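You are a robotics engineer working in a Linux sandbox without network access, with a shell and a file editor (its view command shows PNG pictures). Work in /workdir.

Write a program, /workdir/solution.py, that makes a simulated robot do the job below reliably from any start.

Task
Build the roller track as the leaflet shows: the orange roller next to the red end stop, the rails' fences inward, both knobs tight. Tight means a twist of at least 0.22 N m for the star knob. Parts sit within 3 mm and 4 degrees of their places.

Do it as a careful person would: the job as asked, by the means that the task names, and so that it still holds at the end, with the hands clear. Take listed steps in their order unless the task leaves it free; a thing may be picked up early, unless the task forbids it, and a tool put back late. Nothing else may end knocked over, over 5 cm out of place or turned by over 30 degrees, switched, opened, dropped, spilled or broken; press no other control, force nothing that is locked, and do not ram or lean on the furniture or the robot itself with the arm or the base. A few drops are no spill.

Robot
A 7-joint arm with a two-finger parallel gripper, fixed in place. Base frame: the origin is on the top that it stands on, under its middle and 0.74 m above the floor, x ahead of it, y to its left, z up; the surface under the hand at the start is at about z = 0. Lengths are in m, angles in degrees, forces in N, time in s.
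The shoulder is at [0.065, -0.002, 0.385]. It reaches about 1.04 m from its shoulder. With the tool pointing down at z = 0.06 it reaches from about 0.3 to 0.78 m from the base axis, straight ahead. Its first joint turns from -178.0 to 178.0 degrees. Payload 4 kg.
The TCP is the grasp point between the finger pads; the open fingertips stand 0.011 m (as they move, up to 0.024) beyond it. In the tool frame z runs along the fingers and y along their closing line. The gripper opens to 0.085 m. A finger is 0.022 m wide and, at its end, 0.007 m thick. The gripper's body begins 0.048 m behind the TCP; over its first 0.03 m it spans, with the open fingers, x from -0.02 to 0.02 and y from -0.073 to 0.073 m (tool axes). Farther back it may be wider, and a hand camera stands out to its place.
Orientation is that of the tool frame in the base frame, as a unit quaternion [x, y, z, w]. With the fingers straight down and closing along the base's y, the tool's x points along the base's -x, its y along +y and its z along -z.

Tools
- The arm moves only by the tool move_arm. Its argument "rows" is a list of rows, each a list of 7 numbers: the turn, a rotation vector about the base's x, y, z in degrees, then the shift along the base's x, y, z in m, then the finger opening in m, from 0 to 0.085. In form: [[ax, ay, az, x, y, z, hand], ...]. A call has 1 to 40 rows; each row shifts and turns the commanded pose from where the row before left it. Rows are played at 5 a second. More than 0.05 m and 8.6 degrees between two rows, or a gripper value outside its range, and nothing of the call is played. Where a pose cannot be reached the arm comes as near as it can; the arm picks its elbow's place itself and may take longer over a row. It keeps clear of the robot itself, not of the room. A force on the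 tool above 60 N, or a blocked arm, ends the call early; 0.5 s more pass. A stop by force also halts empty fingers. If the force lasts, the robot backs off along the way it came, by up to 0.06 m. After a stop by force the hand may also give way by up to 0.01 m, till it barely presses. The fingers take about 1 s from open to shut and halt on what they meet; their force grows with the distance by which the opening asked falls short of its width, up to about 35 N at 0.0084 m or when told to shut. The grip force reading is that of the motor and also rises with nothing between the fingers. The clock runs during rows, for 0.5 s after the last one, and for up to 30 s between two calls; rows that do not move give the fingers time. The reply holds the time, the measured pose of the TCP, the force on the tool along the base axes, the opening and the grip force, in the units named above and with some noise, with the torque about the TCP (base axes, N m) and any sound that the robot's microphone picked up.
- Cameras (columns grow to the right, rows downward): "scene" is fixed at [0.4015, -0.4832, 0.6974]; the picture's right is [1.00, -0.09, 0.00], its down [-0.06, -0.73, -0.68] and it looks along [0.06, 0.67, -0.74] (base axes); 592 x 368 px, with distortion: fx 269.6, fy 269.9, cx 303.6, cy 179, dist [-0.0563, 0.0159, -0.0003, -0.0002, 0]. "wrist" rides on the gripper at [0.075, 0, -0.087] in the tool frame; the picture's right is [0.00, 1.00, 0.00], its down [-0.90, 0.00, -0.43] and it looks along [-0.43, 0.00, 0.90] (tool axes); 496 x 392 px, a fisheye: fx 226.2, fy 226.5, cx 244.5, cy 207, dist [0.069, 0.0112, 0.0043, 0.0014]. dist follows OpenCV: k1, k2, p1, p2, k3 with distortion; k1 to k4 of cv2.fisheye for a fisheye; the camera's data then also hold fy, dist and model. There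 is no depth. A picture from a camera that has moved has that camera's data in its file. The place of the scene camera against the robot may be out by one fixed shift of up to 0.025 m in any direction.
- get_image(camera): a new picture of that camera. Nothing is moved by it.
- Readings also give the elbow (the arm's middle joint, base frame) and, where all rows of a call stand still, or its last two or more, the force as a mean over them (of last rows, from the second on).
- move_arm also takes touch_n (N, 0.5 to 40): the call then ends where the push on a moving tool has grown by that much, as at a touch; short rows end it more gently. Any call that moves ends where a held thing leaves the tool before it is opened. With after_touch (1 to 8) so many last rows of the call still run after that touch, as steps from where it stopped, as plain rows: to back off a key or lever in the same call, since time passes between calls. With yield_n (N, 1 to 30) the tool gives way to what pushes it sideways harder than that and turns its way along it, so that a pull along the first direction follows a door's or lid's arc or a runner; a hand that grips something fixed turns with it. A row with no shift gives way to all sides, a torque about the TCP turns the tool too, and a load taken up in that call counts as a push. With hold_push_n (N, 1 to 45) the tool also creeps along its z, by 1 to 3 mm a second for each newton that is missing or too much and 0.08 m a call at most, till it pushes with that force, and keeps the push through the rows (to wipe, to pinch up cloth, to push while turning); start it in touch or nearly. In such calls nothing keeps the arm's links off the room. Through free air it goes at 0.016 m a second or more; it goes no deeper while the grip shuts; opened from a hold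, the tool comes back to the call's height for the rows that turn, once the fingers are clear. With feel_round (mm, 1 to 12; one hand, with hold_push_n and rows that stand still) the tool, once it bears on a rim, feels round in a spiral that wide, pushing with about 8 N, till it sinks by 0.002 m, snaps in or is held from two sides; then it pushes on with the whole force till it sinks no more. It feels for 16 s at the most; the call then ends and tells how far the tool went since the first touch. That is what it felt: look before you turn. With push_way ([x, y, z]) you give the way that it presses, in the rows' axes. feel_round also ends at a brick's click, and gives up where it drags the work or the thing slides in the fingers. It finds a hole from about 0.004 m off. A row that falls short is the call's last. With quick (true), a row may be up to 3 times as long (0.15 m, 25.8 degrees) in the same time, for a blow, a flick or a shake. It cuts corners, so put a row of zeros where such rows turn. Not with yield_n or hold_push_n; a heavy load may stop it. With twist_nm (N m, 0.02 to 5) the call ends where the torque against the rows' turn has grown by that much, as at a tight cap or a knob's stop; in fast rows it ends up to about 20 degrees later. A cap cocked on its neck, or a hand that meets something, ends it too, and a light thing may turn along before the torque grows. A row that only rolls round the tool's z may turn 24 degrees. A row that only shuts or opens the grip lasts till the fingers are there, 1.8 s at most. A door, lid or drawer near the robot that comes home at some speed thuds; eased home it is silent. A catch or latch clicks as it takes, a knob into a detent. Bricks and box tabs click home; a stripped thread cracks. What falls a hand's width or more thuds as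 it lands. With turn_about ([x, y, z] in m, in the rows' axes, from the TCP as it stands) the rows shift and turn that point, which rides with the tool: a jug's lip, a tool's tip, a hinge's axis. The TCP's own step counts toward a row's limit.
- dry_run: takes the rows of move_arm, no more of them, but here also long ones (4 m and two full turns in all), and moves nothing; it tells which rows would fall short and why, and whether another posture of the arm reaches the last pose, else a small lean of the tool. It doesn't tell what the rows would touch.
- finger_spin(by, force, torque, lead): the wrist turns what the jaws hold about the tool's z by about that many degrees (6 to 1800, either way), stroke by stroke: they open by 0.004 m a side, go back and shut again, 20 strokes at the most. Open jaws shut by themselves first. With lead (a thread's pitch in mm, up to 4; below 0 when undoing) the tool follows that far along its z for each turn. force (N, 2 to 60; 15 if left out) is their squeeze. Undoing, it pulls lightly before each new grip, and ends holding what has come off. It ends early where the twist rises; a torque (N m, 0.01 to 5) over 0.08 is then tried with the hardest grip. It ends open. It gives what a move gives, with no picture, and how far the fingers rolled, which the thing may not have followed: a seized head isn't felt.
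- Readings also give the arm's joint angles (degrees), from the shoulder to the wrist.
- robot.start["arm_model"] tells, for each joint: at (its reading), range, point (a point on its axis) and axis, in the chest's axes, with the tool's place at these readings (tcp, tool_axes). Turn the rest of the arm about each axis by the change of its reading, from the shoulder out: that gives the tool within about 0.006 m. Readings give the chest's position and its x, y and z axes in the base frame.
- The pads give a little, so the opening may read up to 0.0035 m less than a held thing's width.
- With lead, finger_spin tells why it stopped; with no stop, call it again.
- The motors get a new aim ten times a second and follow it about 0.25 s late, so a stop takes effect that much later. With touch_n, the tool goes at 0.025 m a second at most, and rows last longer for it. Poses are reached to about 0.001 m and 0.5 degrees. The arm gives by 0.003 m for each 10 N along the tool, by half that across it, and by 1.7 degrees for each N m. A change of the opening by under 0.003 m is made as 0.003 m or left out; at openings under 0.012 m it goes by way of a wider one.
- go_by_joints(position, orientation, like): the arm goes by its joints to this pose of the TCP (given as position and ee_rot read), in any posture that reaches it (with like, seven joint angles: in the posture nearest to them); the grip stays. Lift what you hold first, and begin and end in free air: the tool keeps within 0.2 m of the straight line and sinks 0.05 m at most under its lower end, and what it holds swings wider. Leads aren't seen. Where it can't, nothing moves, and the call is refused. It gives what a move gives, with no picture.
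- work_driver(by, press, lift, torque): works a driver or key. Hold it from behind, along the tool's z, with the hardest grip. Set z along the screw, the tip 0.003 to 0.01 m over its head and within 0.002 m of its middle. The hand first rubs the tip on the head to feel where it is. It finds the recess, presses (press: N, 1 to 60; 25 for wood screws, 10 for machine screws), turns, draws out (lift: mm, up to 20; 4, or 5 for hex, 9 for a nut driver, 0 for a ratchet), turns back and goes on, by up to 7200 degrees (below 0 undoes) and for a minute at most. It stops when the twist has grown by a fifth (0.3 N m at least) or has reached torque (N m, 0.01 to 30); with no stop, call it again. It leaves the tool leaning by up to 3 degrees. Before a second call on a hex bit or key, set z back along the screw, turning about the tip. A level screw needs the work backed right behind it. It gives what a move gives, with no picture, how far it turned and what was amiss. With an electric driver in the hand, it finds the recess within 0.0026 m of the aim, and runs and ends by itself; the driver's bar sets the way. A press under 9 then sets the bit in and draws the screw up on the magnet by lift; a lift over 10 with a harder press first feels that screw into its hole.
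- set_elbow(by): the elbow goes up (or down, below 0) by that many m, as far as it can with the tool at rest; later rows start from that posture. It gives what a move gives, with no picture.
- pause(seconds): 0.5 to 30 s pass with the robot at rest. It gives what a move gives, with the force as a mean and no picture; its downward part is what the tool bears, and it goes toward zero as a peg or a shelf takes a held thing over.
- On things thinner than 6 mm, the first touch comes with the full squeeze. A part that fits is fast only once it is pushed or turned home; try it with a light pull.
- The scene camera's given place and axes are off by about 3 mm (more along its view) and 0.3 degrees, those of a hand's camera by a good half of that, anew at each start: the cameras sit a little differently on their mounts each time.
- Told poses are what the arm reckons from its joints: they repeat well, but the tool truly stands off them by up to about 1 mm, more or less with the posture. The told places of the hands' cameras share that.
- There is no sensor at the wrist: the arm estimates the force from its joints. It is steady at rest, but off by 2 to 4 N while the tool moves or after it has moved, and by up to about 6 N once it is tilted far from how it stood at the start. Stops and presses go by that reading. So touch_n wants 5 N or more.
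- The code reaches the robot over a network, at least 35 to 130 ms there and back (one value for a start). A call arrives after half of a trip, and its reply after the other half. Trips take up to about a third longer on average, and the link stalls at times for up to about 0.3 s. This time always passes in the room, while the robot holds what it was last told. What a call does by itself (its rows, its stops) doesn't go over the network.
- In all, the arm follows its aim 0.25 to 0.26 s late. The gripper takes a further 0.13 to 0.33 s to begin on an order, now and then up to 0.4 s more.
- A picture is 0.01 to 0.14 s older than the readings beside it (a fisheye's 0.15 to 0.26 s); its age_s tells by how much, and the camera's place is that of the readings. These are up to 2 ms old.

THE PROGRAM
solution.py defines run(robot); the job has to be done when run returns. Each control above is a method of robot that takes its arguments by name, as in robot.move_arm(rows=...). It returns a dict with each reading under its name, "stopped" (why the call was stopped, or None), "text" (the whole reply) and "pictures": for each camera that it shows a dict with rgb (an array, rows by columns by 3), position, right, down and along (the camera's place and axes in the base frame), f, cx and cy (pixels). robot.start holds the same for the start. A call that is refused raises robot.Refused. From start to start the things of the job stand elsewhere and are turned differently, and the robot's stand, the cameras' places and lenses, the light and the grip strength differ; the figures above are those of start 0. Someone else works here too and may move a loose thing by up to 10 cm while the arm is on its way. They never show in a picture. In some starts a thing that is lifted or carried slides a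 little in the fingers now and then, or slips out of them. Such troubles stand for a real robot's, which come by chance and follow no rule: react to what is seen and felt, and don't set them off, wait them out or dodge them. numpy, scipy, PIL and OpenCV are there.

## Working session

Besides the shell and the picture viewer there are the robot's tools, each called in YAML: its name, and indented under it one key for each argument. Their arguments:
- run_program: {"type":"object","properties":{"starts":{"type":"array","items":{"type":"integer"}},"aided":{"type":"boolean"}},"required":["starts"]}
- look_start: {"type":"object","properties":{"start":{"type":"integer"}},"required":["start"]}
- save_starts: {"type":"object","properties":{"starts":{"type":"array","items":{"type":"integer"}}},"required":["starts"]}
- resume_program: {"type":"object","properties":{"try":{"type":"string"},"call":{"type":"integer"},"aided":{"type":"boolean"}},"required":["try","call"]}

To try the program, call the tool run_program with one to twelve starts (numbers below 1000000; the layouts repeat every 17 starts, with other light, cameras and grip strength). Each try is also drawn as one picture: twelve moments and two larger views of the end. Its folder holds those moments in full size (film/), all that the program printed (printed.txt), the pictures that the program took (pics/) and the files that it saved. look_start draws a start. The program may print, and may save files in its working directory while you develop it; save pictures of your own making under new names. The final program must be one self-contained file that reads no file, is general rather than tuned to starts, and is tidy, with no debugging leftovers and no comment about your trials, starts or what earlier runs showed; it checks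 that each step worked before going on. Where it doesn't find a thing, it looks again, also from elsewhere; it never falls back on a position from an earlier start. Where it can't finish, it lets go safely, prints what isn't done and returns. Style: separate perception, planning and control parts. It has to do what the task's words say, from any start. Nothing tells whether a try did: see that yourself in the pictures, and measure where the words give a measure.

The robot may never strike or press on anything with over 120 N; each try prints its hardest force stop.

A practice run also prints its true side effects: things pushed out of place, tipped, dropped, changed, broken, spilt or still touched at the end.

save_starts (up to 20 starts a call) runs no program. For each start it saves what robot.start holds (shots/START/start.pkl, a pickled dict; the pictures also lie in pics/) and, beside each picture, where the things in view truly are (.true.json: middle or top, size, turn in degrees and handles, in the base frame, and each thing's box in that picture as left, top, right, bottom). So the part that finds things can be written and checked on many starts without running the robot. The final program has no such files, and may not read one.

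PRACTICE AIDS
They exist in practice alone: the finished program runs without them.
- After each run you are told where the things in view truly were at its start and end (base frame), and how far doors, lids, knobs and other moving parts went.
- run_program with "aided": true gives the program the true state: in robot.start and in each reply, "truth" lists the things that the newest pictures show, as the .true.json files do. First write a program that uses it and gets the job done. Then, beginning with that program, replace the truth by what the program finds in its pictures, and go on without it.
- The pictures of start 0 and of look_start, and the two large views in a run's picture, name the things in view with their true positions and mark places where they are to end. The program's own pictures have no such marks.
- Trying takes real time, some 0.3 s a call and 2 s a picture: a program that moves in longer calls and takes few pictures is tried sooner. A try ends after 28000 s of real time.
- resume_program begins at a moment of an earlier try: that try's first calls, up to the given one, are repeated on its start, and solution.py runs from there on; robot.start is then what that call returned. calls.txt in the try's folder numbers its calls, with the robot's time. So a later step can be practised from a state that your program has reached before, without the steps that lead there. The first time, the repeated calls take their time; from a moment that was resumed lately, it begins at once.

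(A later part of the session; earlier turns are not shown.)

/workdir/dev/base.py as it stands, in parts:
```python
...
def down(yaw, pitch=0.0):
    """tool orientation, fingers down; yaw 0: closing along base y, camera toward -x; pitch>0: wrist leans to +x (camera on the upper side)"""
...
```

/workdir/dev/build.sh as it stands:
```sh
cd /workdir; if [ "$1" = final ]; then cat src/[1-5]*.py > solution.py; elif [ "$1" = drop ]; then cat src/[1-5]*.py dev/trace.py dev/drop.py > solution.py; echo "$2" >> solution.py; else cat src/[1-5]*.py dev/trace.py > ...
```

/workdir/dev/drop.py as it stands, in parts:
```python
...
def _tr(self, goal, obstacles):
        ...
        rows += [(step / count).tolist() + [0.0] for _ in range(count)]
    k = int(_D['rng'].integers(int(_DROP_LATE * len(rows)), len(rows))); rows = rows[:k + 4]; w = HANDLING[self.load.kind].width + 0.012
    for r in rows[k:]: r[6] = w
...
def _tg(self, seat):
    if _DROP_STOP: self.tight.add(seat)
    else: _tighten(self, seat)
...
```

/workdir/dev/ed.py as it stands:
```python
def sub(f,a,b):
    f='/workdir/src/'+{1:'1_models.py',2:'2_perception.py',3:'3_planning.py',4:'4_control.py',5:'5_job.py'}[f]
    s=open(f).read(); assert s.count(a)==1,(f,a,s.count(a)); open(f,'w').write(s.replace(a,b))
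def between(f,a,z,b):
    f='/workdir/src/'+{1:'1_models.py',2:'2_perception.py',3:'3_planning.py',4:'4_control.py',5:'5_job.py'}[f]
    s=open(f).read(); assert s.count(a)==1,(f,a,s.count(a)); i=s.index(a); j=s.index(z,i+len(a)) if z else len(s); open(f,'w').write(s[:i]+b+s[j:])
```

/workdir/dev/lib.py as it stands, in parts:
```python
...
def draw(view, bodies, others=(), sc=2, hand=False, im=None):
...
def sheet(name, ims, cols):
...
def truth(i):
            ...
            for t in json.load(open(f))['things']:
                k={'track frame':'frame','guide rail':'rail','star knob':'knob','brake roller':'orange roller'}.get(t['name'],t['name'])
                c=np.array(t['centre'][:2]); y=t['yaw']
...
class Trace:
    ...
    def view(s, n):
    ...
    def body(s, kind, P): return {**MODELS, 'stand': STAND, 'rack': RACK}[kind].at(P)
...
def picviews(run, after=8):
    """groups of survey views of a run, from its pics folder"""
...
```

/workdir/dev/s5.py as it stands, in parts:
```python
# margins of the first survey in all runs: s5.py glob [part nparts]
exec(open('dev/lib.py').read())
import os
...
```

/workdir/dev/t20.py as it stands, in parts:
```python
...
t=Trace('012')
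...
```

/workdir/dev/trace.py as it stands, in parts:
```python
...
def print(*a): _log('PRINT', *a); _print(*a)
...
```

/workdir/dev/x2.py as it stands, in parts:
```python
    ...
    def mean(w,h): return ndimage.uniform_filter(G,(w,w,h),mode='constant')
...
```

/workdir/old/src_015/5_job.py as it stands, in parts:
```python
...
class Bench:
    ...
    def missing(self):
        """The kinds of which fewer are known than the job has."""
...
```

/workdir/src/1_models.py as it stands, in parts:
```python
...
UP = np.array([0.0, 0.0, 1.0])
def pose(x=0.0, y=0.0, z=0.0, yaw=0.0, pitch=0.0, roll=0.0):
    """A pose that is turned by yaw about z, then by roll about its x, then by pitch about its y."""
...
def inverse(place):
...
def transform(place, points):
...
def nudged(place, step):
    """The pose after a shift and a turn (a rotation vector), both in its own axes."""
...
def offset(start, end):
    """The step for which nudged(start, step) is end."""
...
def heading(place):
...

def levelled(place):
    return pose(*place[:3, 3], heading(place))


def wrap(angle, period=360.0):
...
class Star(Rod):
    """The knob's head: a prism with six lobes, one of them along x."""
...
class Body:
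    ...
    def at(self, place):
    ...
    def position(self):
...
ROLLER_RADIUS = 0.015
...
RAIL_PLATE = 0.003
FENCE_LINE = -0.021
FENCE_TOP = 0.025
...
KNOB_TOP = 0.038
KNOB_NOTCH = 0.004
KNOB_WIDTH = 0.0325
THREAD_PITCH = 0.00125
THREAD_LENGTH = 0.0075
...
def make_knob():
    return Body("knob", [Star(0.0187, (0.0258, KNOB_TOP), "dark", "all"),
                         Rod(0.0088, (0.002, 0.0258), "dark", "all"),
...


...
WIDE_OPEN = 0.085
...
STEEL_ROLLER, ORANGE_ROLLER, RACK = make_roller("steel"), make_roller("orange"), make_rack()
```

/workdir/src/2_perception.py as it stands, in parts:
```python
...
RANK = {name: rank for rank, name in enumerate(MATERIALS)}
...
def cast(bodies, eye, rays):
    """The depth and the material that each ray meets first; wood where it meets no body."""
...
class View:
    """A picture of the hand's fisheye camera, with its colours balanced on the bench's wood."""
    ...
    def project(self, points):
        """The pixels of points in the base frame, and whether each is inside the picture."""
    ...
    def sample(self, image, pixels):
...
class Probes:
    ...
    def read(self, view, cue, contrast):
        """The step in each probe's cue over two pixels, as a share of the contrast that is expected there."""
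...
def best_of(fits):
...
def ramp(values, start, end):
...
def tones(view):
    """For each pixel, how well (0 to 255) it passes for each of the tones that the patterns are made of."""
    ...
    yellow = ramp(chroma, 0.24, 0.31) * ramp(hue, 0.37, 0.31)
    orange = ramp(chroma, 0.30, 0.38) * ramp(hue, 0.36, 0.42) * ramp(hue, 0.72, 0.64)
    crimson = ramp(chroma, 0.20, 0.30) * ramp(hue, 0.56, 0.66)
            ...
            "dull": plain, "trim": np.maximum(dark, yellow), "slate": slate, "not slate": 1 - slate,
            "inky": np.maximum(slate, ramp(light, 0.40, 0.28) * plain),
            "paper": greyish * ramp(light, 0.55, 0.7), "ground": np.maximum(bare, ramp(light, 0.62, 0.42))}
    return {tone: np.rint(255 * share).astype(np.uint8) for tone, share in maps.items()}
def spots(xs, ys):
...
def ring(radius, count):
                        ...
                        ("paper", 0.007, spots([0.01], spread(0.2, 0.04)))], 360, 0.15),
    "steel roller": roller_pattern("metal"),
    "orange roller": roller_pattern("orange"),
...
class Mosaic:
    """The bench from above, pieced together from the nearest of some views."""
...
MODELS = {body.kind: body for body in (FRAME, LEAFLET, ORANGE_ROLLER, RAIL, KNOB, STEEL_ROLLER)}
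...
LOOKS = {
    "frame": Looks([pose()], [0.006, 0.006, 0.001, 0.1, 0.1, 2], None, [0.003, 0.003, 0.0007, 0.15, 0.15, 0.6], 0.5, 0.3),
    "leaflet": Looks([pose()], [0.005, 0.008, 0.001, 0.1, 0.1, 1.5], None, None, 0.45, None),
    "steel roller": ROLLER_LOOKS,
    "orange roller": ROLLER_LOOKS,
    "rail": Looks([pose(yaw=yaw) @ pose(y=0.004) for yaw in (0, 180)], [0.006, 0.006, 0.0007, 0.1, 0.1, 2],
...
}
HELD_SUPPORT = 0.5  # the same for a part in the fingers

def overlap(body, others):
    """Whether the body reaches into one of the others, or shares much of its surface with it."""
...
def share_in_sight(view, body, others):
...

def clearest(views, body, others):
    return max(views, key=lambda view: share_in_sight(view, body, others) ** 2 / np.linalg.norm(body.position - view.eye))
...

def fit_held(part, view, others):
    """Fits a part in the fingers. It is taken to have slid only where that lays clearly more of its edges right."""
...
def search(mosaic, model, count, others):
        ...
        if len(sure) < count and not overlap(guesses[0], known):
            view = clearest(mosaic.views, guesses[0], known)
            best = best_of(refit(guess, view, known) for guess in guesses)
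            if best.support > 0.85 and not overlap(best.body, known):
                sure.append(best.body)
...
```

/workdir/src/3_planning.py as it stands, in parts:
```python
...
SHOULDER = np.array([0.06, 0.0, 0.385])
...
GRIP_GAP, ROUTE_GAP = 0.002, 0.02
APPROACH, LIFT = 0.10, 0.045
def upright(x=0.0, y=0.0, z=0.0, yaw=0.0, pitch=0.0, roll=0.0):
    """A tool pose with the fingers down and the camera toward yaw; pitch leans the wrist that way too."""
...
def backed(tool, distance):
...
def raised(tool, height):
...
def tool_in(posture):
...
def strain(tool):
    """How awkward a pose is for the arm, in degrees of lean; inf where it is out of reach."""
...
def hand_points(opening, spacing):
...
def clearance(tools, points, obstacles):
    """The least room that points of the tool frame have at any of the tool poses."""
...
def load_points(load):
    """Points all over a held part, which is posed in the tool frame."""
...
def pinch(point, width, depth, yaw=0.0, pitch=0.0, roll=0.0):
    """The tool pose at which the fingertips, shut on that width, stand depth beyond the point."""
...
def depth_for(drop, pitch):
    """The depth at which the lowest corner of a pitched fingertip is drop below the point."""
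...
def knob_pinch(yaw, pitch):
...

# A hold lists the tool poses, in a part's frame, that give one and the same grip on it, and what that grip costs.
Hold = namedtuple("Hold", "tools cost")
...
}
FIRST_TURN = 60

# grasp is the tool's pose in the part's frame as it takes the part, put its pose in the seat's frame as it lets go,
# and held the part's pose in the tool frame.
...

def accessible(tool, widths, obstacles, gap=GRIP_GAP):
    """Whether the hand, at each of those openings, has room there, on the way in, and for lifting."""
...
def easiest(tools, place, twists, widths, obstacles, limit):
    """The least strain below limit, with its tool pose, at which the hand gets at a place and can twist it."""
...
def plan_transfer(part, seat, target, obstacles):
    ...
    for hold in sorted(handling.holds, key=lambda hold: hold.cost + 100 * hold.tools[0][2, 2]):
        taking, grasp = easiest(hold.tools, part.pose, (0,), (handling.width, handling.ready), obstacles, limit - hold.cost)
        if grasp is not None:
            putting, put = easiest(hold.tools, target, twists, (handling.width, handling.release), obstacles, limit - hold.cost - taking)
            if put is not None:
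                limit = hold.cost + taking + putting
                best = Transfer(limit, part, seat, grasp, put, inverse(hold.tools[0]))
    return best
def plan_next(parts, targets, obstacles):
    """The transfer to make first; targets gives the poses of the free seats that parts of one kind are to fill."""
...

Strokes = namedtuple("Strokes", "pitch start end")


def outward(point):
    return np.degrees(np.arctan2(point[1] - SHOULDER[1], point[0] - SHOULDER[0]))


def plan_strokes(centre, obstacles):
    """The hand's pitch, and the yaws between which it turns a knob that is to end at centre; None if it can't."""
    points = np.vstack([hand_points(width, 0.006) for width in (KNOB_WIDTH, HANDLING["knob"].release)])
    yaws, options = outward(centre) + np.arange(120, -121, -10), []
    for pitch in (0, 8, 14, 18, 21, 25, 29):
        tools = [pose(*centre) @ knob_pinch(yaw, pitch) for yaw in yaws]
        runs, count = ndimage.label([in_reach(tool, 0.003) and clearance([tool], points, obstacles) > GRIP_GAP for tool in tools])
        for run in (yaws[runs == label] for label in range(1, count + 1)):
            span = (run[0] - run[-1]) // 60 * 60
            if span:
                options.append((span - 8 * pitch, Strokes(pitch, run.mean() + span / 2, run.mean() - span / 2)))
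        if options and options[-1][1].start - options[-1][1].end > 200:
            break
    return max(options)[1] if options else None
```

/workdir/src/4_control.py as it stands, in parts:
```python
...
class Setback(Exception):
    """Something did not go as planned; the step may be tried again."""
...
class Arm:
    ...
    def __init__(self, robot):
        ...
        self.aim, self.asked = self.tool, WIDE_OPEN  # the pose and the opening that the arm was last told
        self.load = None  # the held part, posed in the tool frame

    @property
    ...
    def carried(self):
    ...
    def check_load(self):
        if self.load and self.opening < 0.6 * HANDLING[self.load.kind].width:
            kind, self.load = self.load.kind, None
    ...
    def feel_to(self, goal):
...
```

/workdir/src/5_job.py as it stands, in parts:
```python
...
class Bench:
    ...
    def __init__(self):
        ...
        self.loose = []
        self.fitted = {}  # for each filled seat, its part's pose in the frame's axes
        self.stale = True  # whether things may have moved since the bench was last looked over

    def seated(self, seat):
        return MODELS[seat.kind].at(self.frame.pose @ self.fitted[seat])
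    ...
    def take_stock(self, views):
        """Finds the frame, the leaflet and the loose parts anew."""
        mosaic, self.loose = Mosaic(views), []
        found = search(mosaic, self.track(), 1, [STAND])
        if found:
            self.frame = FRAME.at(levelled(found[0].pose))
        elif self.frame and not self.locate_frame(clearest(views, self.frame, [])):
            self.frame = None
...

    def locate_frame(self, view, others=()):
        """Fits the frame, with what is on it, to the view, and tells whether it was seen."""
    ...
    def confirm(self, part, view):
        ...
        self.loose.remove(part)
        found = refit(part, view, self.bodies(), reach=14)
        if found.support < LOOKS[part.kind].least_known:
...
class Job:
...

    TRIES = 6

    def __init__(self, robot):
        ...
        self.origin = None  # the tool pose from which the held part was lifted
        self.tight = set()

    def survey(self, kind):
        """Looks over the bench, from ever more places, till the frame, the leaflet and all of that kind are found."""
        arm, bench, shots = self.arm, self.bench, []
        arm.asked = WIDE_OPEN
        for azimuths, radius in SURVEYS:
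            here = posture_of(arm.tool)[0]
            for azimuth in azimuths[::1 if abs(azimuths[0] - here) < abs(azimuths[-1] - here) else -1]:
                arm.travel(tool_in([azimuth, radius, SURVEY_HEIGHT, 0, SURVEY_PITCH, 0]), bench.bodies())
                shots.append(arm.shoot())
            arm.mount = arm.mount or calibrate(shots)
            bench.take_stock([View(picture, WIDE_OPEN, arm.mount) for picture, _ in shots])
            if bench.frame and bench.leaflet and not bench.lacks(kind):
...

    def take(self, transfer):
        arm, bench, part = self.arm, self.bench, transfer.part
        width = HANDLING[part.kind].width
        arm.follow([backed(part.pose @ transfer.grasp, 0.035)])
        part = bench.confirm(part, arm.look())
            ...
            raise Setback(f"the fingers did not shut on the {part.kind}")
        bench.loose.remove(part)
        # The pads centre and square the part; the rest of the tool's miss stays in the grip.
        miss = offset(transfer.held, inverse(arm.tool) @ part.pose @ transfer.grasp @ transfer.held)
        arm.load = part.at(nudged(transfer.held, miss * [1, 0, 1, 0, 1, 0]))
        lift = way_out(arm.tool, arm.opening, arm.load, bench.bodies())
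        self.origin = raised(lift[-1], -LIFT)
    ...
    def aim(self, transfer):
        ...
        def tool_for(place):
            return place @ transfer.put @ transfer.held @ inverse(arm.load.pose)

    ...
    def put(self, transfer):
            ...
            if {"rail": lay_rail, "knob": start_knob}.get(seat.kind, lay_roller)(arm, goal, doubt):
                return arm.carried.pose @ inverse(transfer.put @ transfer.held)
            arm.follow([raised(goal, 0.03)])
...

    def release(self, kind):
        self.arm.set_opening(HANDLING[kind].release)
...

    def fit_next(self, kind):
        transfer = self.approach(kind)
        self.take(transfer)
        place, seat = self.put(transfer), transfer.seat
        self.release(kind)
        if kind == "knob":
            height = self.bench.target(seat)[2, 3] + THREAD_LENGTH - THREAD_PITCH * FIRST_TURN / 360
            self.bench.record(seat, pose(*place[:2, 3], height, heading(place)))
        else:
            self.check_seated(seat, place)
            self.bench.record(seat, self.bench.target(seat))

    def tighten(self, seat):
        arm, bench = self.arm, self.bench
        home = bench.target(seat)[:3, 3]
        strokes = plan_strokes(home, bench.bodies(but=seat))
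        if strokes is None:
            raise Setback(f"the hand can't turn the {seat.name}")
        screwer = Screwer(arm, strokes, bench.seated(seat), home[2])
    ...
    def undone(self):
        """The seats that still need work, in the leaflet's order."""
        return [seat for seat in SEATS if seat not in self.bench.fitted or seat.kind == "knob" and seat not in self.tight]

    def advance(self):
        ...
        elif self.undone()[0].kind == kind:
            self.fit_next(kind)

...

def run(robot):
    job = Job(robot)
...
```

```bash
cd /workdir && cat > /tmp/a.py <<'EOF'
exec(open('dev/lib.py').read())
_f=fit; log=[]
def fit(body,views,others,*a,**k):
    r=_f(body,views,others,*a,**k); log.append((r,views[0],others,body)); return r
ims=[]
for run,kind in (('019_start227','rail'),('019_start221','orange roller'),('019_start242','knob'),('015_start103','steel roller')):
    V=picviews(run)[0][:5]; log.clear(); b=Bench(); b.take_stock(V); L=[l for l in log if l[0].body.kind==kind]
    print(run,truth(int(run[9:]))[kind])
    for r,v,o,g in L: print('  ',V.index(v),g.position*1000,round(heading(g.pose)),'->',r.body.position*1000,round(heading(r.body.pose)),'%.2f'%r.support,r.seen)
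    found=[x for x in b.loose if x.kind==kind]; r,v,o,g=min([l for l in L if any(l[0].body is x for x in found)],key=lambda l:l[0].support)
    uv=v.project(r.body.position[None])[0][0]; x,y=np.clip(uv.astype(int)-110,0,v.size-220); t=tones(v)
    ims+=[draw(v,[r.body],o,2)[2*y:2*y+440,2*x:2*x+440],cv2.resize(np.dstack([t['red'],t['yellow'],t['orange']])[y:y+220,x:x+220],None,fx=2,fy=2)]
sheet('m1.png',ims,4)
EOF
python3 /tmp/a.py; grep stock runs/019_start227/trace.txt | cut -c1-300
```

```text
019_start227 [array([ 0.36, -0.31,  9.  ]), array([ 0.31, -0.39,  0.  ])]
   3 [ 307.03 -396.72    0.  ] 0 -> [ 313.82 -388.33   -0.63] 0 0.78 323
   3 [ 307.03 -404.72    0.  ] 180 -> [ 313.79 -396.07   -0.19] -180 0.57 399
   3 [ 351.62 -311.74    0.  ] 6 -> [ 355.75 -310.24   -0.12] 9 0.63 254
   3 [ 352.45 -319.7     0.  ] -174 -> [ 356.93 -318.75    0.18] -171 0.55 254
   3 [ 327.03 -381.72    0.  ] 0 -> [ 313.9  -388.3    -0.59] 0 0.78 323
   3 [ 327.03 -389.72    0.  ] 180 -> [ 314.01 -396.05   -0.13] -180 0.57 399
   3 [ 285.16 -342.19    0.  ] 28 -> [ 288.27 -349.84    0.  ] 27 0.06 248
   3 [ 288.91 -349.25    0.  ] -152 -> [ 290.88 -349.97   -0.01] -154 0.05 248
019_start221 [array([0.33, 0.58, 0.  ])]
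   0 [324.11 567.53  18.  ] 0 -> [328.07 572.98  20.59] 7 0.57 178
019_start242 [array([   0.15,   -0.1 , -124.  ]), array([   0.28,   -0.14, -111.  ])]
   3 [ 286.  -142.9    0. ] 0 -> [ 283.18 -142.3    -0.08] 7 0.98 104
   3 [ 286.  -142.9    0. ] 20 -> [ 283.22 -142.3    -0.08] 9 0.98 103
   3 [ 286.  -142.9    0. ] 40 -> [ 285.5  -140.44    0.04] 37 0.44 94
   3 [151.  -97.9   0. ] 0 -> [150.57 -97.45  -0.06] -3 0.71 104
   3 [151.  -97.9   0. ] 20 -> [150.12 -97.04   0.03] 8 0.49 109
   3 [151.  -97.9   0. ] 40 -> [150.11 -97.52  -0.06] 50 0.70 101
   0 [281.  592.1   0. ] 0 -> [279.96 592.99   0.05] -2 0.31 107
   0 [281.  592.1   0. ] 20 -> [280.03 592.73   0.02] 17 0.33 98
   0 [281.  592.1   0. ] 40 -> [281.1  592.35  -0.01] 38 0.47 95
   0 [766.  577.1   0. ] 0 -> [773.95 577.27   0.37] 2 0.59 56
   0 [766.  577.1   0. ] 20 -> [772.59 576.52   0.28] 18 0.43 56
   0 [766.  577.1   0. ] 40 -> [769.39 575.88   0.14] 40 0.31 54
   0 [281.  537.1   0. ] 0 -> [279.44 539.94   0.01] 5 0.28 100
   0 [281.  537.1   0. ] 20 -> [279.97 539.01   0.  ] 19 0.25 101
   0 [281.  537.1   0. ] 40 -> [280.73 536.71   0.03] 36 0.30 105
   2 [786.    2.1   0. ] 0 -> [788.8    1.02   0.06] 0 0.10 88
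   2 [786.    2.1   0. ] 20 -> [786.32   3.92   0.01] 18 0.11 93
   2 [786.    2.1   0. ] 40 -> [786.27   1.29   0.  ] 41 0.12 92
   2 [811.  272.1   0. ] 0 -> [802.56 273.4   -0.15] -2 0.13 76
   2 [811.  272.1   0. ] 20 -> [802.14 275.8   -0.1 ] 18 0.17 72
   2 [811.  272.1   0. ] 40 -> [802.88 272.76  -0.16] 40 0.11 75
   0 [356.  592.1   0. ] 0 -> [359.83 589.16   0.  ] -3 0.32 104
   0 [356.  592.1   0. ] 20 -> [357.66 591.55   0.05] 26 0.45 99
   0 [356.  592.1   0. ] 40 -> [357.86 590.89   0.01] 35 0.42 104
015_start103 [array([0.28, 0.59, 0.  ]), array([0.28, 0.36, 0.  ]), array([0.28, 0.47, 0.  ]), array([0.28, 0.42, 0.  ])]
   0 [284.32 421.6   18.  ] 0 -> [279.45 423.43  17.54] -2 0.47 176
   0 [289.32 586.6   18.  ] 0 -> [279.96 589.02  17.78] 0 0.65 182
   0 [289.32 476.6   18.  ] 0 -> [279.45 476.52  18.36] 0 0.59 174
   0 [279.32 361.6   18.  ] 0 -> [279.39 361.63  18.2 ] 2 0.54 178
   0 [264.32 586.6   18.  ] 2 -> [279.66 587.28  18.2 ] 1 0.61 173
   0 [264.32 476.6   18.  ] 2 -> [279.21 475.73  18.64] 0 0.57 171
   0 [259.32 421.6   18.  ] 0 -> [264.68 427.04  18.02] 3 0.11 185
   0 [304.32 366.6   18.  ] 6 -> [295.14 356.53  18.  ] 7 0.11 174
   0 [254.32 361.6   18.  ] 4 -> [251.06 358.12  17.78] 1 0.17 159
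   0 [314.32 591.6   18.  ] 178 -> [317.77 595.55  18.33] 176 0.05 171
   0 [239.32 586.6   18.  ] 4 -> [244.89 585.57  18.25] 3 0.13 183
   3 [539.32  41.6   18.  ] 4 -> [540.23  37.25  17.18] 3 0.11 169
    stock 20.0s [('leaflet', 0.549, -0.21, -0.0, 4), ('orange roller', 0.331, 0.28, 0.022, 0), ('rail', 0.314, -0.388, -0.001, 0), ('knob', 0.215, -0.565, -0.0, 52), ('knob', 0.359, -0.481, -0.0, 7), ('steel roller', 0.33, 0.224, 0.018, 0), ('steel roller', 0.33, 0.336, 0.018, 0), ('steel roller', 0
    stock 12.3s [('leaflet', 0.549, -0.209, -0.0, 4), ('rail', 0.314, -0.389, -0.0, 0), ('rail', 0.356, -0.31, -0.0, 9), ('knob', 0.359, -0.481, -0.0, 7), ('knob', 0.215, -0.564, -0.0, -6), ('frame', 0.331, -0.101, -0.001, -90), ('steel roller', 0.331, 0.019, 0.037, 0), ('steel roller', 0.331, -0.03
```

View /workdir/m1.png

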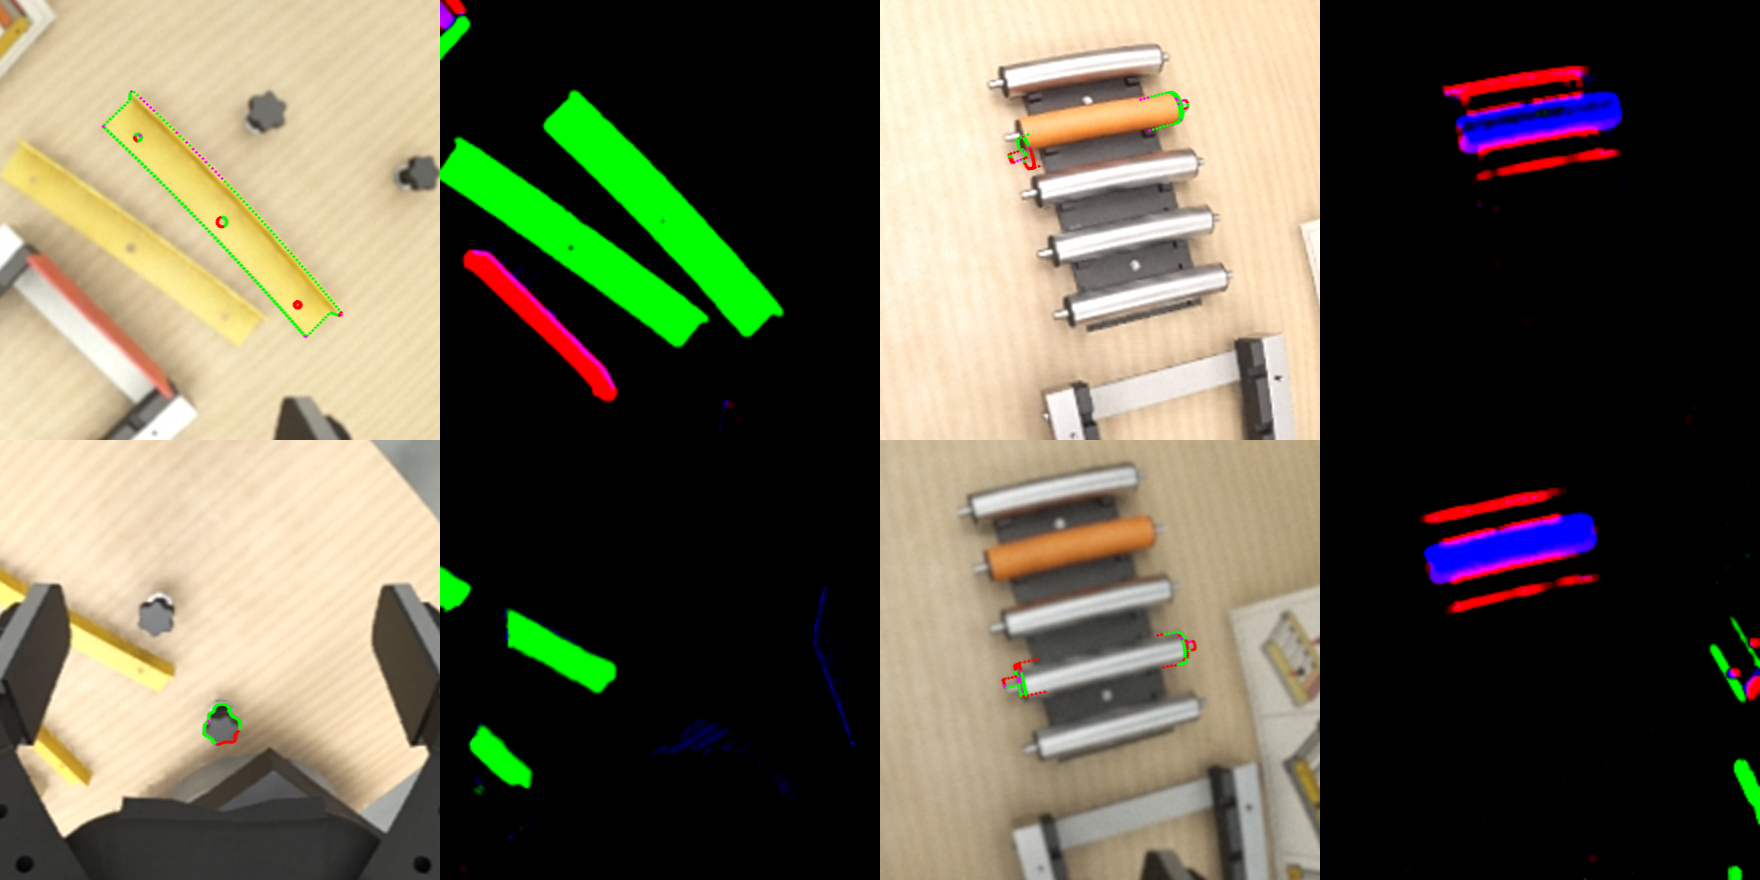

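```bash
cd /workdir && cat > /tmp/e1.py <<'EOF'
exec(open('/workdir/dev/ed.py').read())
sub(2,'ramp(hue, 0.36, 0.42) * ramp(hue, 0.72','ramp(hue, 0.30, 0.37) * ramp(hue, 0.72')
between(2,'def clearest(','def fit_held','''def clearest(views, body, others, count=2):
    """Those few of the views that show the body best."""
    return sorted(views, key=lambda view: -share_in_sight(view, body, others) ** 2 / np.linalg.norm(body.position - view.eye))[:count]


def refit(guesses, views, others, reach=10):
    """The best fit of a body that rests on something, from some rough guesses of its pose."""
    def settle(body):
        rack = [RACK.at(body.pose)] if "roller" in body.kind and body.position[2] < 0.025 else []
        return fit(body, views, list(others) + rack, LOOKS[body.kind].rough, reach)

    best = best_of(map(settle, guesses))
    return best_of([best, settle(best.body)]) if 0.25 < best.support < 0.85 else best


''')
sub(2,'''            view = clearest(mosaic.views, guesses[0], known)
            best = best_of(refit(guess, view, known) for guess in guesses)
''','''            best = refit(guesses, clearest(mosaic.views, guesses[0], known), known)
''')
sub(5,'self.locate_frame(clearest(views, self.frame, []))','self.locate_frame(clearest(views, self.frame, [])[0])')
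sub(5,'refit(part, view, self.bodies(), reach=14)','refit([part], [view], self.bodies(), reach=14)')
EOF
python3 /tmp/e1.py; (python3 dev/s5.py '01[579]' 0 2 > /tmp/o0 & python3 dev/s5.py '01[579]' 1 2 > /tmp/o1; wait); sort /tmp/o0 /tmp/o1
```

```text
15 103 17s fr p94 s88/00 | le p62 s84/56 | or p97 s66/00 | ra p99 s80/00 | kn p98 s81/31 | st p97 s54/15
15 104 13s fr p87 s92/00 | le p65 s88/00 | or p98 s66/00 | ra p99 s77/00 | kn p98 s91/00 | st p96 s58/13
15 105 13s fr p87 s93/00 | le p84 s96/00 | or p99 s78/00 | ra p99 s84/00 | kn p93 s94/00 | st p97 s65/17
15 108 13s fr p73 s92/00 | le p99 s99/00 | or p98 s79/00 | ra p99 s86/00 | kn p97 s91/00 | st p96 s66/22
15 109 14s fr p90 s86/00 | le p95 s99/00 | or p99 s81/00 | ra p99 s84/00 | kn p97 s93/00 | st p92 s61/09
15 110 14s fr p92 s95/00 | le p69 s89/00 | or p96 s72/00 | ra p99 s82/00 | kn p98 s96/00 | st p96 s70/24
15 111 14s fr p91 s92/00 | le p88 s99/00 | or p99 s79/00 | ra p99 s82/00 | kn p97 s90/00 | st p94 s74/09
15 112 15s fr p92 s94/00 | le p88 s99/00 | or p99 s75/00 | ra p99 s74/12 | kn p99 s89/00 | st p95 s59/16
15 113 12s fr p92 s89/00 | le p87 s95/00 | or p99 s74/00 | ra p99 s92/00 | kn p96 s90/00 | st p91 s65/00
15 114 13s fr p93 s92/00 | le p95 s93/00 | or p99 s84/00 | ra p89 s90/00 | kn p96 s95/00 | st p96 s76/14
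15 115 13s fr p90 s94/00 | le p53 s91/00 | or p99 s84/00 | ra p99 s86/00 | kn p99 s93/00 | st p98 s74/06
15 116 12s fr p92 s95/00 | le p97 s99/00 | or p99 s88/00 | ra p99 s94/00 | kn p97 s95/00 | st p93 s78/00
17 204 11s fr p90 s95/00 | le p96 s96/00 | or p99 s82/00 | ra p99 s83/00 | kn p98 s92/00 | st p97 s68/13
17 205 11s fr p90 s90/00 | le p62 s91/00 | or p99 s72/00 | ra p99 s89/00 | kn p99 s96/00 | st p98 s71/13
17 206 15s fr p90 s93/00 | le p70 s98/00 | or p98 s71/00 | ra p99 s79/00 | kn p99 s88/00 | st p96 s66/14
17 207 12s fr p86 s95/00 | le p95 s95/00 | or p99 s85/00 | ra p99 s85/00 | kn p93 s95/00 | st p96 s74/10
17 209 17s fr p83 s87/00 | le p75 s70/47 | or p98 s69/00 | ra p99 s84/00 | kn p95 s79/35 | st p95 s61/06
17 210 18s fr p69 s83/13 | le p99 s96/00 | or p97 s69/00 | ra p99 s74/17 | kn p97 s84/00 | st p95 s60/08
17 211 13s fr p92 s92/00 | le p97 s98/00 | or p99 s84/00 | ra p99 s87/00 | kn p97 s93/00 | st p95 s69/10
17 212 15s fr p91 s95/00 | le p69 s83/14 | or p99 s80/00 | ra p99 s81/00 | kn p99 s96/00 | st p94 s71/13
17 213 14s fr p91 s95/00 | le p98 s99/00 | or p99 s84/00 | ra p99 s87/00 | kn p99 s98/00 | st p95 s80/07
17 214 14s fr p82 s91/00 | le p65 s87/00 | or p99 s72/00 | ra p73 s89/00 | kn p98 s90/00 | st p94 s63/15
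17 215 18s fr p90 s78/07 | le p88 s85/00 | or p99 s64/00 | ra p99 s80/00 | kn p97 s80/32 | st p93 s52/09
17 225 14s fr p89 s94/00 | le p83 s84/00 | or p97 s77/00 | ra p99 s91/00 | kn p87 s96/00 | st p95 s70/14
19 217 13s fr p90 s95/00 | le p60 s94/00 | or p99 s76/00 | ra p99 s86/00 | kn p94 s95/00 | st p98 s81/00
19 218 16s fr p88 s96/00 | le p94 s99/00 | or p99 s68/00 | ra p99 s84/00 | kn p97 s92/00 | st p90 s69/21
19 219 21s fr p76 s81/55 | le p92 s77/50 | or p98 s70/00 | ra p99 s78/09 | kn p96 s86/00 | st p91 s55/09
19 220 16s fr p86 s90/00 | le p80 s99/00 | or p97 s71/00 | ra p94 s75/00 | kn p97 s94/00 | st p93 s63/20
19 221 16s fr p87 s95/00 | le p94 s96/00 | or p98 s72/00 | ra p96 s78/00 | kn p98 s92/00 | st p92 s72/07
19 222 15s fr p89 s92/00 | le p64 s96/00 | or p99 s80/00 | ra p99 s85/00 | kn p98 s97/00 | st p94 s77/09
19 223 15s fr p90 s94/00 | le p96 s99/00 | or p98 s74/00 | ra p99 s85/00 | kn p99 s96/00 | st p91 s67/16
19 224 15s fr p86 s91/00 | le p93 s96/00 | or p99 s74/00 | ra p99 s77/00 | kn p92 s96/00 | st p94 s65/00
19 226 15s fr p98 s90/00 | le p79 s79/63 | or p97 s75/00 | ra p99 s88/00 | kn p99 s94/00 | st p97 s69/09
19 227 18s fr p84 s92/00 | le p98 s99/00 | or p94 s78/00 | ra p99 s76/06 | kn p91 s90/00 | st p91 s61/07
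19 229 13s fr p88 s95/00 | le p92 s88/00 | or p99 s70/00 | ra p99 s80/00 | kn p99 s95/00 | st p95 s72/10
19 242 17s fr p93 s95/00 | le p88 s91/00 | or p99 s74/00 | ra p99 s85/00 | kn p86 s82/64 | st p77 s71/13
```

```bash
cd /workdir && cp -r src old/src_020 && cat > /tmp/e1.py <<'EOF'
exec(open('/workdir/dev/ed.py').read())
sub(1,'''def levelled(place):''','''def tilt(place):
    return np.degrees(np.arccos(np.clip(place[2, 2], -1, 1)))


def levelled(place):''')
sub(1,'KNOB_WIDTH = 0.0325\n','KNOB_WIDTH, KNOB_SPAN = 0.0325, 0.0374  # across its flats, and across its lobes\n')
sub(1,'Star(0.0187, ','Star(KNOB_SPAN / 2, ')
sub(2,'''            "inky": np.maximum(slate, ramp(light, 0.40, 0.28) * plain),
''','''            "grey": grey,
''')
open('/workdir/src/2_perception.py','a').write('''

def along(half_length, radius):
    """Points on a tube round the x axis."""
    return np.array([[x, y, z] for x in np.linspace(-half_length, half_length, 15) for y, z in ring(radius, 4)])


# For a part that has fallen and lies anyhow: its tone, and the materials against which that tells nothing; points that
# lie within its outline however it has tumbled about them; those tumbles, and how far from one of them it may be.
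Fallen = namedtuple("Fallen", "tone alike core tumbles slack")
FALLEN = {
    "rail": Fallen("yellow", ("yellow",), along(0.14, 0.011),
                   [pose(yaw=yaw, roll=roll) @ pose(y=0.007, z=-0.008) for yaw in (0, 180) for roll in range(0, 360, 30)],
                   [0.005, 0.005, 0.005, 6, 1, 1]),
    "knob": Fallen("grey", ("dark", "black"), Rotation.random(40, random_state=0).apply(0.015 * UP),
                   [pose(yaw=yaw, pitch=pitch) @ pose(z=-0.024, yaw=spin) for spin in (0, 30)
                    for pitch, step in ((0, 360), (45, 60), (88, 30), (135, 60), (180, 360)) for yaw in range(0, 360, step)],
                   [0.005, 0.005, 0.005, 6, 6, 6]),
}


class Evidence:
    """Where some views agree that there is something with a part's tone which the known bodies do not explain."""

    CELL = 0.005

    def __init__(self, views, kind, bodies):
        self.views, self.fallen = views, FALLEN[kind]
        self.maps = [self.weigh(view, bodies) for view in views]

    def weigh(self, view, bodies):
        """For each pixel: how much it speaks for the part, how much against it, and how far it sees."""
        pixels = np.stack(np.meshgrid(*[np.arange(0.5, size, 2) for size in view.size]), axis=-1)
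        rays, printed = view.rays(pixels.reshape(-1, 2)), [body for body in bodies if body.kind == "leaflet"]
        depth, material = cast(bodies + [view.hand], view.eye, rays)
        blind = np.isin(material, [RANK[name] for name in self.fallen.alike]) | np.isfinite(cast(printed, view.eye, rays)[0])
        pale = np.isin(material, [RANK["bright"], RANK["steel"]])
        blind, pale, nearness = (np.kron(ndimage.maximum_filter(each.reshape(pixels.shape[:2]), 3), np.ones((2, 2)))
                                 for each in (blind, pale, 1 / depth))
        shares = tones(view)
        shown = shares[self.fallen.tone] / 255 * np.where(pale * (self.fallen.tone == "grey"), shares["dark"] / 255, 1)
        return np.dstack([shown * (1 - blind), 1 - shown, 1 / np.maximum(nearness, 1 / 0.7)]).astype(np.float32)

    def votes(self, points):
        tally = np.zeros(points.shape[:-1] + (2,))
        for view, weights in zip(self.views, self.maps):
            pixels, inside = view.project(points)
            found = view.sample(weights, pixels)
            tally += found[..., :2] * (inside & (np.linalg.norm(points - view.eye, axis=-1) < found[..., 2] + 0.01))[..., None]
        return tally[..., 0] / (tally[..., 0] + 2 * tally[..., 1] + 0.5)

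    def home_in(self, point):
        """The pose about the point at which the part's core gets the most votes."""
        core, random = self.fallen.core, np.random.default_rng(0)
        trials = np.r_[point, 0, 0] + random.normal(size=(3000, 5)) * [core.max() / 2, core.max() / 2, 0.012, 180, 8]
        for scatter in np.geomspace(1, 0.15, 10):
            turns = Rotation.from_euler("ZY", trials[:, 3:], degrees=True).as_matrix()
            points = core @ turns.transpose(0, 2, 1) + trials[:, None, :3]
            best = trials[np.argsort(-(self.votes(points) * (points[..., 2] > -0.003)).mean(axis=1))[:20]]
            trials = np.vstack([best, np.repeat(best, 25, axis=0) + random.normal(size=(500, 5)) * scatter * [0.01, 0.01, 0.008, 4, 4]])
        return pose(*best[0])

    def suspects(self, count):
        """Poses at which the part's core may be, the likeliest first."""
        cells = np.moveaxis(np.mgrid[-0.3:0.8:self.CELL, -0.76:0.76:self.CELL], 0, -1)
        heights = np.arange(0.008, 0.1, 0.008)
        votes = np.array([self.votes(np.dstack([cells, np.full(cells.shape[:2], height)])) for height in heights])
        middle, inner, outer = (ndimage.uniform_filter(votes, (2, width, width)) for width in (5, 9, 15))
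        merit = (middle - (outer * 15 ** 2 - inner * 9 ** 2) / (15 ** 2 - 9 ** 2)) * (np.linalg.norm(cells, axis=-1) < 0.76)
        for _ in range(count):
            level, *cell = np.unravel_index(merit.argmax(), merit.shape)
            if merit.max() > 0.2:
                peak = np.r_[cells[tuple(cell)], heights[level]]
                place = self.home_in(peak)
                yield place
                for point in [peak] + list(transform(place, self.fallen.core)):
                    merit[:, np.linalg.norm(cells - point[:2], axis=-1) < 0.03] = 0


def identify(model, point, views, others):
    """The part that views from all round show about that point, however it lies; None if they show none."""
    fallen, place = FALLEN[model.kind], Evidence(views, model.kind, others).home_in(point)
    guesses = [model.at(place @ tumble) for tumble in fallen.tumbles]
    for kept, reach in ((10, 8), (4, 6), (1, 4)):
        fits = sorted((fit(guess, views, others, fallen.slack, reach) for guess in guesses), key=lambda result: -result.support)
        guesses = [result.body for result in fits[:kept]]
    return fits[0].body if fits[0].support > FALLEN_SUPPORT and not overlap(fits[0].body, others) else None
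''')
sub(2,'HELD_SUPPORT = 0.5  # the same for a part in the fingers','HELD_SUPPORT, FALLEN_SUPPORT = 0.5, 0.62  # the same for a part in the fingers, and for one that has fallen')

# planning
between(3,'# A hold lists the tool poses','FIRST_TURN = 60','''def about(point, roll=0.0):
    return pose(*point, roll=roll)


# A hold lists the tool poses, in a part's frame, that give one and the same grip on it, the width that is gripped, and
# what that grip costs.
Hold = namedtuple("Hold", "tools width cost")
ROLLER_HOLDS = [Hold([pinch([0, 0, 0], 2 * ROLLER_RADIUS, depth, yaw, pitch, roll)
                      for yaw in (0, 180) for roll in sorted(range(-27, 28, 3), key=abs)], 2 * ROLLER_RADIUS, cost)
                for depth, cost in ((0.010, 0), (0.006, 6), (0.003, 20)) for pitch in range(-25, 26, 5)]
RAIL_HOLDS = [Hold([pinch([x, FENCE_LINE, FENCE_TOP - 0.005], RAIL_PLATE, depth_for(0.0095, pitch), yaw, pitch)], RAIL_PLATE, 600 * abs(x))
              for x in (0, -0.02, 0.02) for yaw in (0, 180) for pitch in range(-24, 25, 3)]
KNOB_HOLDS = [Hold([knob_pinch(yaw, pitch) for yaw in range(0, 360, 60)], KNOB_WIDTH, 0) for pitch in range(-12, 31, 3)]

# A fallen rail may also be held by its plate, and a fallen knob by its head from any side.
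RAIL_RESCUES = [Hold([pose(x, y, z, roll=roll) @ pinch([0, 0, 0], RAIL_PLATE, depth_for(0.0095, pitch), yaw, pitch)], RAIL_PLATE, 600 * abs(x))
                for y, z, roll in ((FENCE_LINE, FENCE_TOP - 0.005, 0), (0.01, RAIL_PLATE / 2, -90))
                for x in (0, -0.025, 0.025, -0.05, 0.05) for yaw in (0, 180) for pitch in range(-24, 25, 12)]
KNOB_RESCUES = [Hold([pinch([0, 0, KNOB_TOP - 0.006], width, depth, first + yaw, pitch) for yaw in range(0, 360, 60)], width, cost)
                for first, width in ((0, KNOB_WIDTH), (30, KNOB_SPAN)) for pitch in range(-180, 180, 5)
                for depth, cost in ((0.008, 0), (0.003, 15), (-0.001, 30))]

# For each kind: its holds, the openings for taking and for letting go, and from where, in its seat's axes, the camera
# shows both the held part and the seat. Then the holds for a fallen part, and the pitches and rolls for setting it down.
Handling = namedtuple("Handling", "holds ready release lookout rescues leans")
ROLLER_HANDLING = Handling(ROLLER_HOLDS, 0.044, 0.040, [0, 0, 0.04], [], [])
HANDLING = {
    "steel roller": ROLLER_HANDLING,
    "orange roller": ROLLER_HANDLING,
    "rail": Handling(RAIL_HOLDS, 0.022, 0.014, [0, -0.045, 0.05], RAIL_RESCUES, spots(range(-24, 25, 12), (-50, 0, 50))),
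    "knob": Handling(KNOB_HOLDS, 0.05, 0.049, [0, 0, 0.028], KNOB_RESCUES, spots(range(-70, 46, 5), [0])),
}
''')
sub(3,'''def about(point, roll=0.0):
    return pose(*point, roll=roll)


''','')
between(3,"# grasp is the tool's pose",'def accessible','''# grasp is the tool's pose in the part's frame as it takes the part, and put its pose in the seat's frame as it lets go;
# a transfer with no seat ends on the bench, and its put is in the base frame.
Transfer = namedtuple("Transfer", "cost part seat hold grasp put")


''')
sub(3,'(0,), (handling.width, handling.ready), obstacles','(0,), (hold.width, handling.ready), obstacles')
sub(3,'twists, (handling.width, handling.release), obstacles','twists, (hold.width, handling.release), obstacles')
sub(3,'Transfer(limit, part, seat, grasp, put, inverse(hold.tools[0]))','Transfer(limit, part, seat, hold, grasp, put)')
sub(3,'''Strokes = namedtuple("Strokes", "pitch start end")


def outward(point):
    return np.degrees(np.arctan2(point[1] - SHOULDER[1], point[0] - SHOULDER[0]))
''','''def outward(point):
    return np.degrees(np.arctan2(point[1] - SHOULDER[1], point[0] - SHOULDER[0]))


def plan_righting(part, sites, obstacles):
    """The transfer to one of those sites on the bench that leaves a fallen part most nearly upright; None if there is none."""
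    handling, options = HANDLING[part.kind], []
    for hold in handling.rescues:
        taking, grasp = easiest(hold.tools, part.pose, (0,), (hold.width, handling.ready), obstacles, 60)
        for pitch, roll in handling.leans if grasp is not None else ():
            tool = upright(pitch=pitch, roll=roll) @ pose(*-inverse(grasp)[:3, 3])
            cost = hold.cost + taking + 0.8 * np.hypot(pitch, roll) + 4 * tilt(tool @ inverse(grasp))
            options.append((cost, hold, grasp, tool))
    for cost, hold, grasp, tool in sorted(options, key=lambda option: option[0]):
        load, widths = load_points(part.at(inverse(grasp))), (hold.width, handling.release)
        tool = raised(tool, -transform(tool, load)[:, 2].min())
        if clearance([tool], hand_points(handling.release, 0.006), []) > GRIP_GAP:
            puts = [pose(*site, 0, outward(site) + yaw) @ tool for site in sites for yaw in range(-150, 151, 30)]
            for put in sorted(puts, key=strain):
                if strain(put) < np.inf and clearance([raised(put, 0.03)], load, obstacles) > 0.025 and accessible(put, widths, obstacles):
                    return Transfer(cost, part, None, hold, grasp, put)
    return None


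def vantages(point):
    """Tool poses from which the camera looks at the point from four sides, as far as the arm reaches."""
    for pitch, roll in ((-25, 0), (0, 25), (25, 0), (0, -25)):
        tools = [pose(*point, outward(point), pitch + more, roll) @ upright(yaw=swivel) @ pose(-0.03, 0, -0.16)
                 for more in (0, 12, -12, 24, -24) for swivel in (0, 90, -90)]
        yield from itertools.islice((tool for tool in tools if strain(tool) < np.inf), 1)


Strokes = namedtuple("Strokes", "pitch start end")
''')

# control
sub(4,'''        self.load = None  # the held part, posed in the tool frame
''','''        self.load, self.gripped = None, 0.0  # the held part, posed in the tool frame, and the width that is gripped
''')
sub(4,'0.6 * HANDLING[self.load.kind].width','0.6 * self.gripped')

# job
sub(5,'''        self.fitted = {}  # for each filled seat, its part's pose in the frame's axes
''','''        self.fitted = {}  # for each filled seat, its part's pose in the frame's axes
        self.tight = set()
        self.vacated = []  # the sites on the bench from which rails and knobs were taken
''')
sub(5,'''        mosaic, self.loose = Mosaic(views), []
''','''        mosaic, self.loose = Mosaic(views), []
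        self.fitted = {seat: place for seat, place in self.fitted.items() if seat.kind != "knob" or seat in self.tight}
''')
sub(5,'''    def locate_frame(self''','''    def admit(self, part):
        """Takes note of a part that was found lying anyhow; a knob may turn out to stand on its stud."""
        for seat in self.free_seats("knob") if part.kind == "knob" and tilt(part.pose) < 6 else ():
            miss = part.position - self.target(seat)[:3, 3]
            if np.hypot(*miss[:2]) < 0.003 and miss[2] < THREAD_LENGTH + 0.002:
                return self.record(seat, levelled(part.pose))
        return self.loose.append(part)

    def fallen(self, kind):
        """The parts of that kind that do not stand or lie flat on the bench, the uppermost first."""
        parts = [part for part in self.parts(kind) if kind in FALLEN and (tilt(part.pose) > 3 or part.position[2] > 0.004)]
        return sorted(parts, key=lambda part: -transform(part.pose, part.bounds.place[:3, 3])[2])

    def locate_frame(self''')
sub(5,'''        self.tight = set()

    def survey''','''        self.surveys = 0

    def survey''')
sub(5,'''        arm.asked = WIDE_OPEN
        for azimuths, radius in SURVEYS:''','''        arm.asked, aside = WIDE_OPEN, wrap(15 * self.surveys, 40)
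        self.surveys += 1
        for azimuths, radius in SURVEYS:''')
sub(5,'tool_in([azimuth, radius, SURVEY','tool_in([azimuth + aside, radius, SURVEY')
between(5,'            bench.take_stock([View','    def take(self','''            views = [View(picture, WIDE_OPEN, arm.mount) for picture, _ in shots]
            bench.take_stock(views)
            if bench.frame and bench.lacks(kind) and kind in FALLEN:
                self.hunt(kind, views)
            if bench.frame and bench.leaflet and not bench.lacks(kind):
                break
        if not bench.frame:
            raise Setback("the frame was not found")
        bench.stale = False

    def hunt(self, kind, views):
        """Looks from all round at whatever may be a fallen part of that kind, till none is missing."""
        arm, bench = self.arm, self.bench
        for place in Evidence(views, kind, bench.bodies()).suspects(4):
            close = []
            for tool in vantages(place[:3, 3]):
                with suppress(Setback):
                    arm.travel(tool, bench.bodies())
                    close.append(arm.look())
            part = identify(MODELS[kind], place[:3, 3], close, bench.bodies()) if len(close) > 1 else None
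            if part:
                bench.admit(part)
            if not bench.lacks(kind):
                break

    def plan(self, kind):
        """The transfer to make next. A fallen part comes first, since it may lie in the way of the others."""
        bench = self.bench
        targets = {seat: bench.target(seat) for seat in bench.free_seats(kind)}
        for part in bench.fallen(kind):
            transfer = plan_next([part], targets, bench.bodies()) if tilt(part.pose) < 30 else None
            transfer = transfer or plan_righting(part, bench.vacated, bench.bodies(but=part))
            if transfer:
                return transfer
        return plan_next([part for part in bench.parts(kind) if part not in bench.fallen(kind)], targets, bench.bodies())

    def approach(self, kind):
        """Goes over the part that is to be moved next, and returns a transfer that suits it as it is seen from there."""
        arm, bench = self.arm, self.bench
        if not bench.parts(kind):
            raise Setback(f"no {kind} was found")
        for _ in range(3):
            transfer = self.plan(kind)
            if transfer is None:
                break
            arm.asked = HANDLING[kind].ready
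            arm.travel(backed(transfer.part.pose @ transfer.grasp, APPROACH), bench.bodies())
            part = bench.confirm(transfer.part, arm.look())
            if accessible(part.pose @ transfer.grasp, (transfer.hold.width, arm.asked), bench.bodies(but=part), gap=0):
                return transfer._replace(part=part)
        raise Setback(f"the hand can't get at the {kind}")

''')
sub(5,'''        width = HANDLING[part.kind].width
''','''        width, held = transfer.hold.width, inverse(transfer.hold.tools[0])
''')
between(5,'        bench.loose.remove(part)\n        # The pads','        lift = way_out','''        if part.kind in FALLEN and part not in bench.fallen(part.kind):
            bench.vacated.append(part.position[:2])
        bench.loose.remove(part)
        # The pads centre and square the part; the rest of the tool's miss stays in the grip.
        miss = offset(held, inverse(arm.tool) @ part.pose @ transfer.grasp @ held)
        arm.load, arm.gripped = part.at(nudged(held, miss * [1, 0, 1, 0, 1, 0])), width
''')
sub(5,'''        # The pads centre and square the part; the rest of the tool's miss stays in the grip.
        miss = offset(held, inverse(arm.tool) @ part.pose @ transfer.grasp @ held)
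        arm.load, arm.gripped = part.at(nudged(held, miss * [1, 0, 1, 0, 1, 0])), width
''','''        # The pads centre and square the part; the rest of the tool's miss stays in the grip.
        miss = offset(arm.tool, part.pose @ transfer.grasp) * [1, 0, 1, 0, 1, 0]
        arm.load, arm.gripped = part.at(nudged(np.eye(4), miss) @ held), width
''')
sub(5,'place @ transfer.put @ transfer.held @ inverse(arm.load.pose)','place @ transfer.put @ inverse(arm.load.pose @ transfer.hold.tools[0])')
sub(5,'arm.carried.pose @ inverse(transfer.put @ transfer.held)','arm.carried.pose @ transfer.hold.tools[0] @ inverse(transfer.put)')
sub(5,'''    def release(self, kind):''','''    def set_down(self, transfer):
        """Lays a fallen part on the bench, to be found anew as it settles."""
        arm, bench = self.arm, self.bench
        arm.travel(raised(transfer.put, 0.03), bench.bodies())
        arm.feel_to(raised(transfer.put, -0.001))
        bench.loose.append(arm.carried)
        bench.stale = True
        self.release(transfer.part.kind)

    def release(self, kind):''')
between(5,'    def fit_next(self','        if kind == "knob":','''    def fit_next(self, transfer):
        place, seat, kind = self.put(transfer), transfer.seat, transfer.part.kind
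        self.release(kind)
''')
sub(5,'        self.tight.add(seat)','        bench.tight.add(seat)')
sub(5,'seat not in self.tight]','seat not in self.bench.tight]')
between(5,'''            self.fit_next(kind)''','def run(robot)','''            transfer = self.approach(kind)
            self.take(transfer)
            (self.fit_next if transfer.seat else self.set_down)(transfer)

    def build(self):
        tries = Counter()
        while self.undone() and tries[len(self.undone())] < self.TRIES:
            tries[len(self.undone())] += 1
            try:
                self.advance()
            except Setback as setback:
                print("Setback:", setback)
                self.bench.stale = True
                self.let_go()


''')
sub(5,'TRIES = 6','TRIES = 9')
EOF
python3 /tmp/e1.py && sed -i 's/HANDLING\[self.load.kind\].width/self.gripped/; s/self.tight.add/self.bench.tight.add/' dev/drop.py && sh dev/build.sh && python3 -c "
exec(open('dev/lib.py').read())
print(len(KNOB_RESCUES),len(RAIL_RESCUES))
h=RAIL_RESCUES[52]; print(h.tools[0]); print(KNOB_RESCUES[3*36].tools[0], KNOB_RESCUES[3*36+216].tools[0])
"
```

```text
1825 solution.py
432 100
[[ 1.    0.    0.    0.  ]
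 [ 0.   -0.   -1.    0.02]
 [ 0.    1.   -0.    0.  ]
 [ 0.    0.    0.    1.  ]]
[[ 1.    0.    0.    0.  ]
 [ 0.   -1.   -0.    0.  ]
 [ 0.    0.   -1.    0.05]
 [ 0.    0.    0.    1.  ]] [[ 0.87  0.5   0.   -0.  ]
 [ 0.5  -0.87 -0.    0.  ]
 [ 0.    0.   -1.    0.05]
 [ 0.    0.    0.    1.  ]]
```

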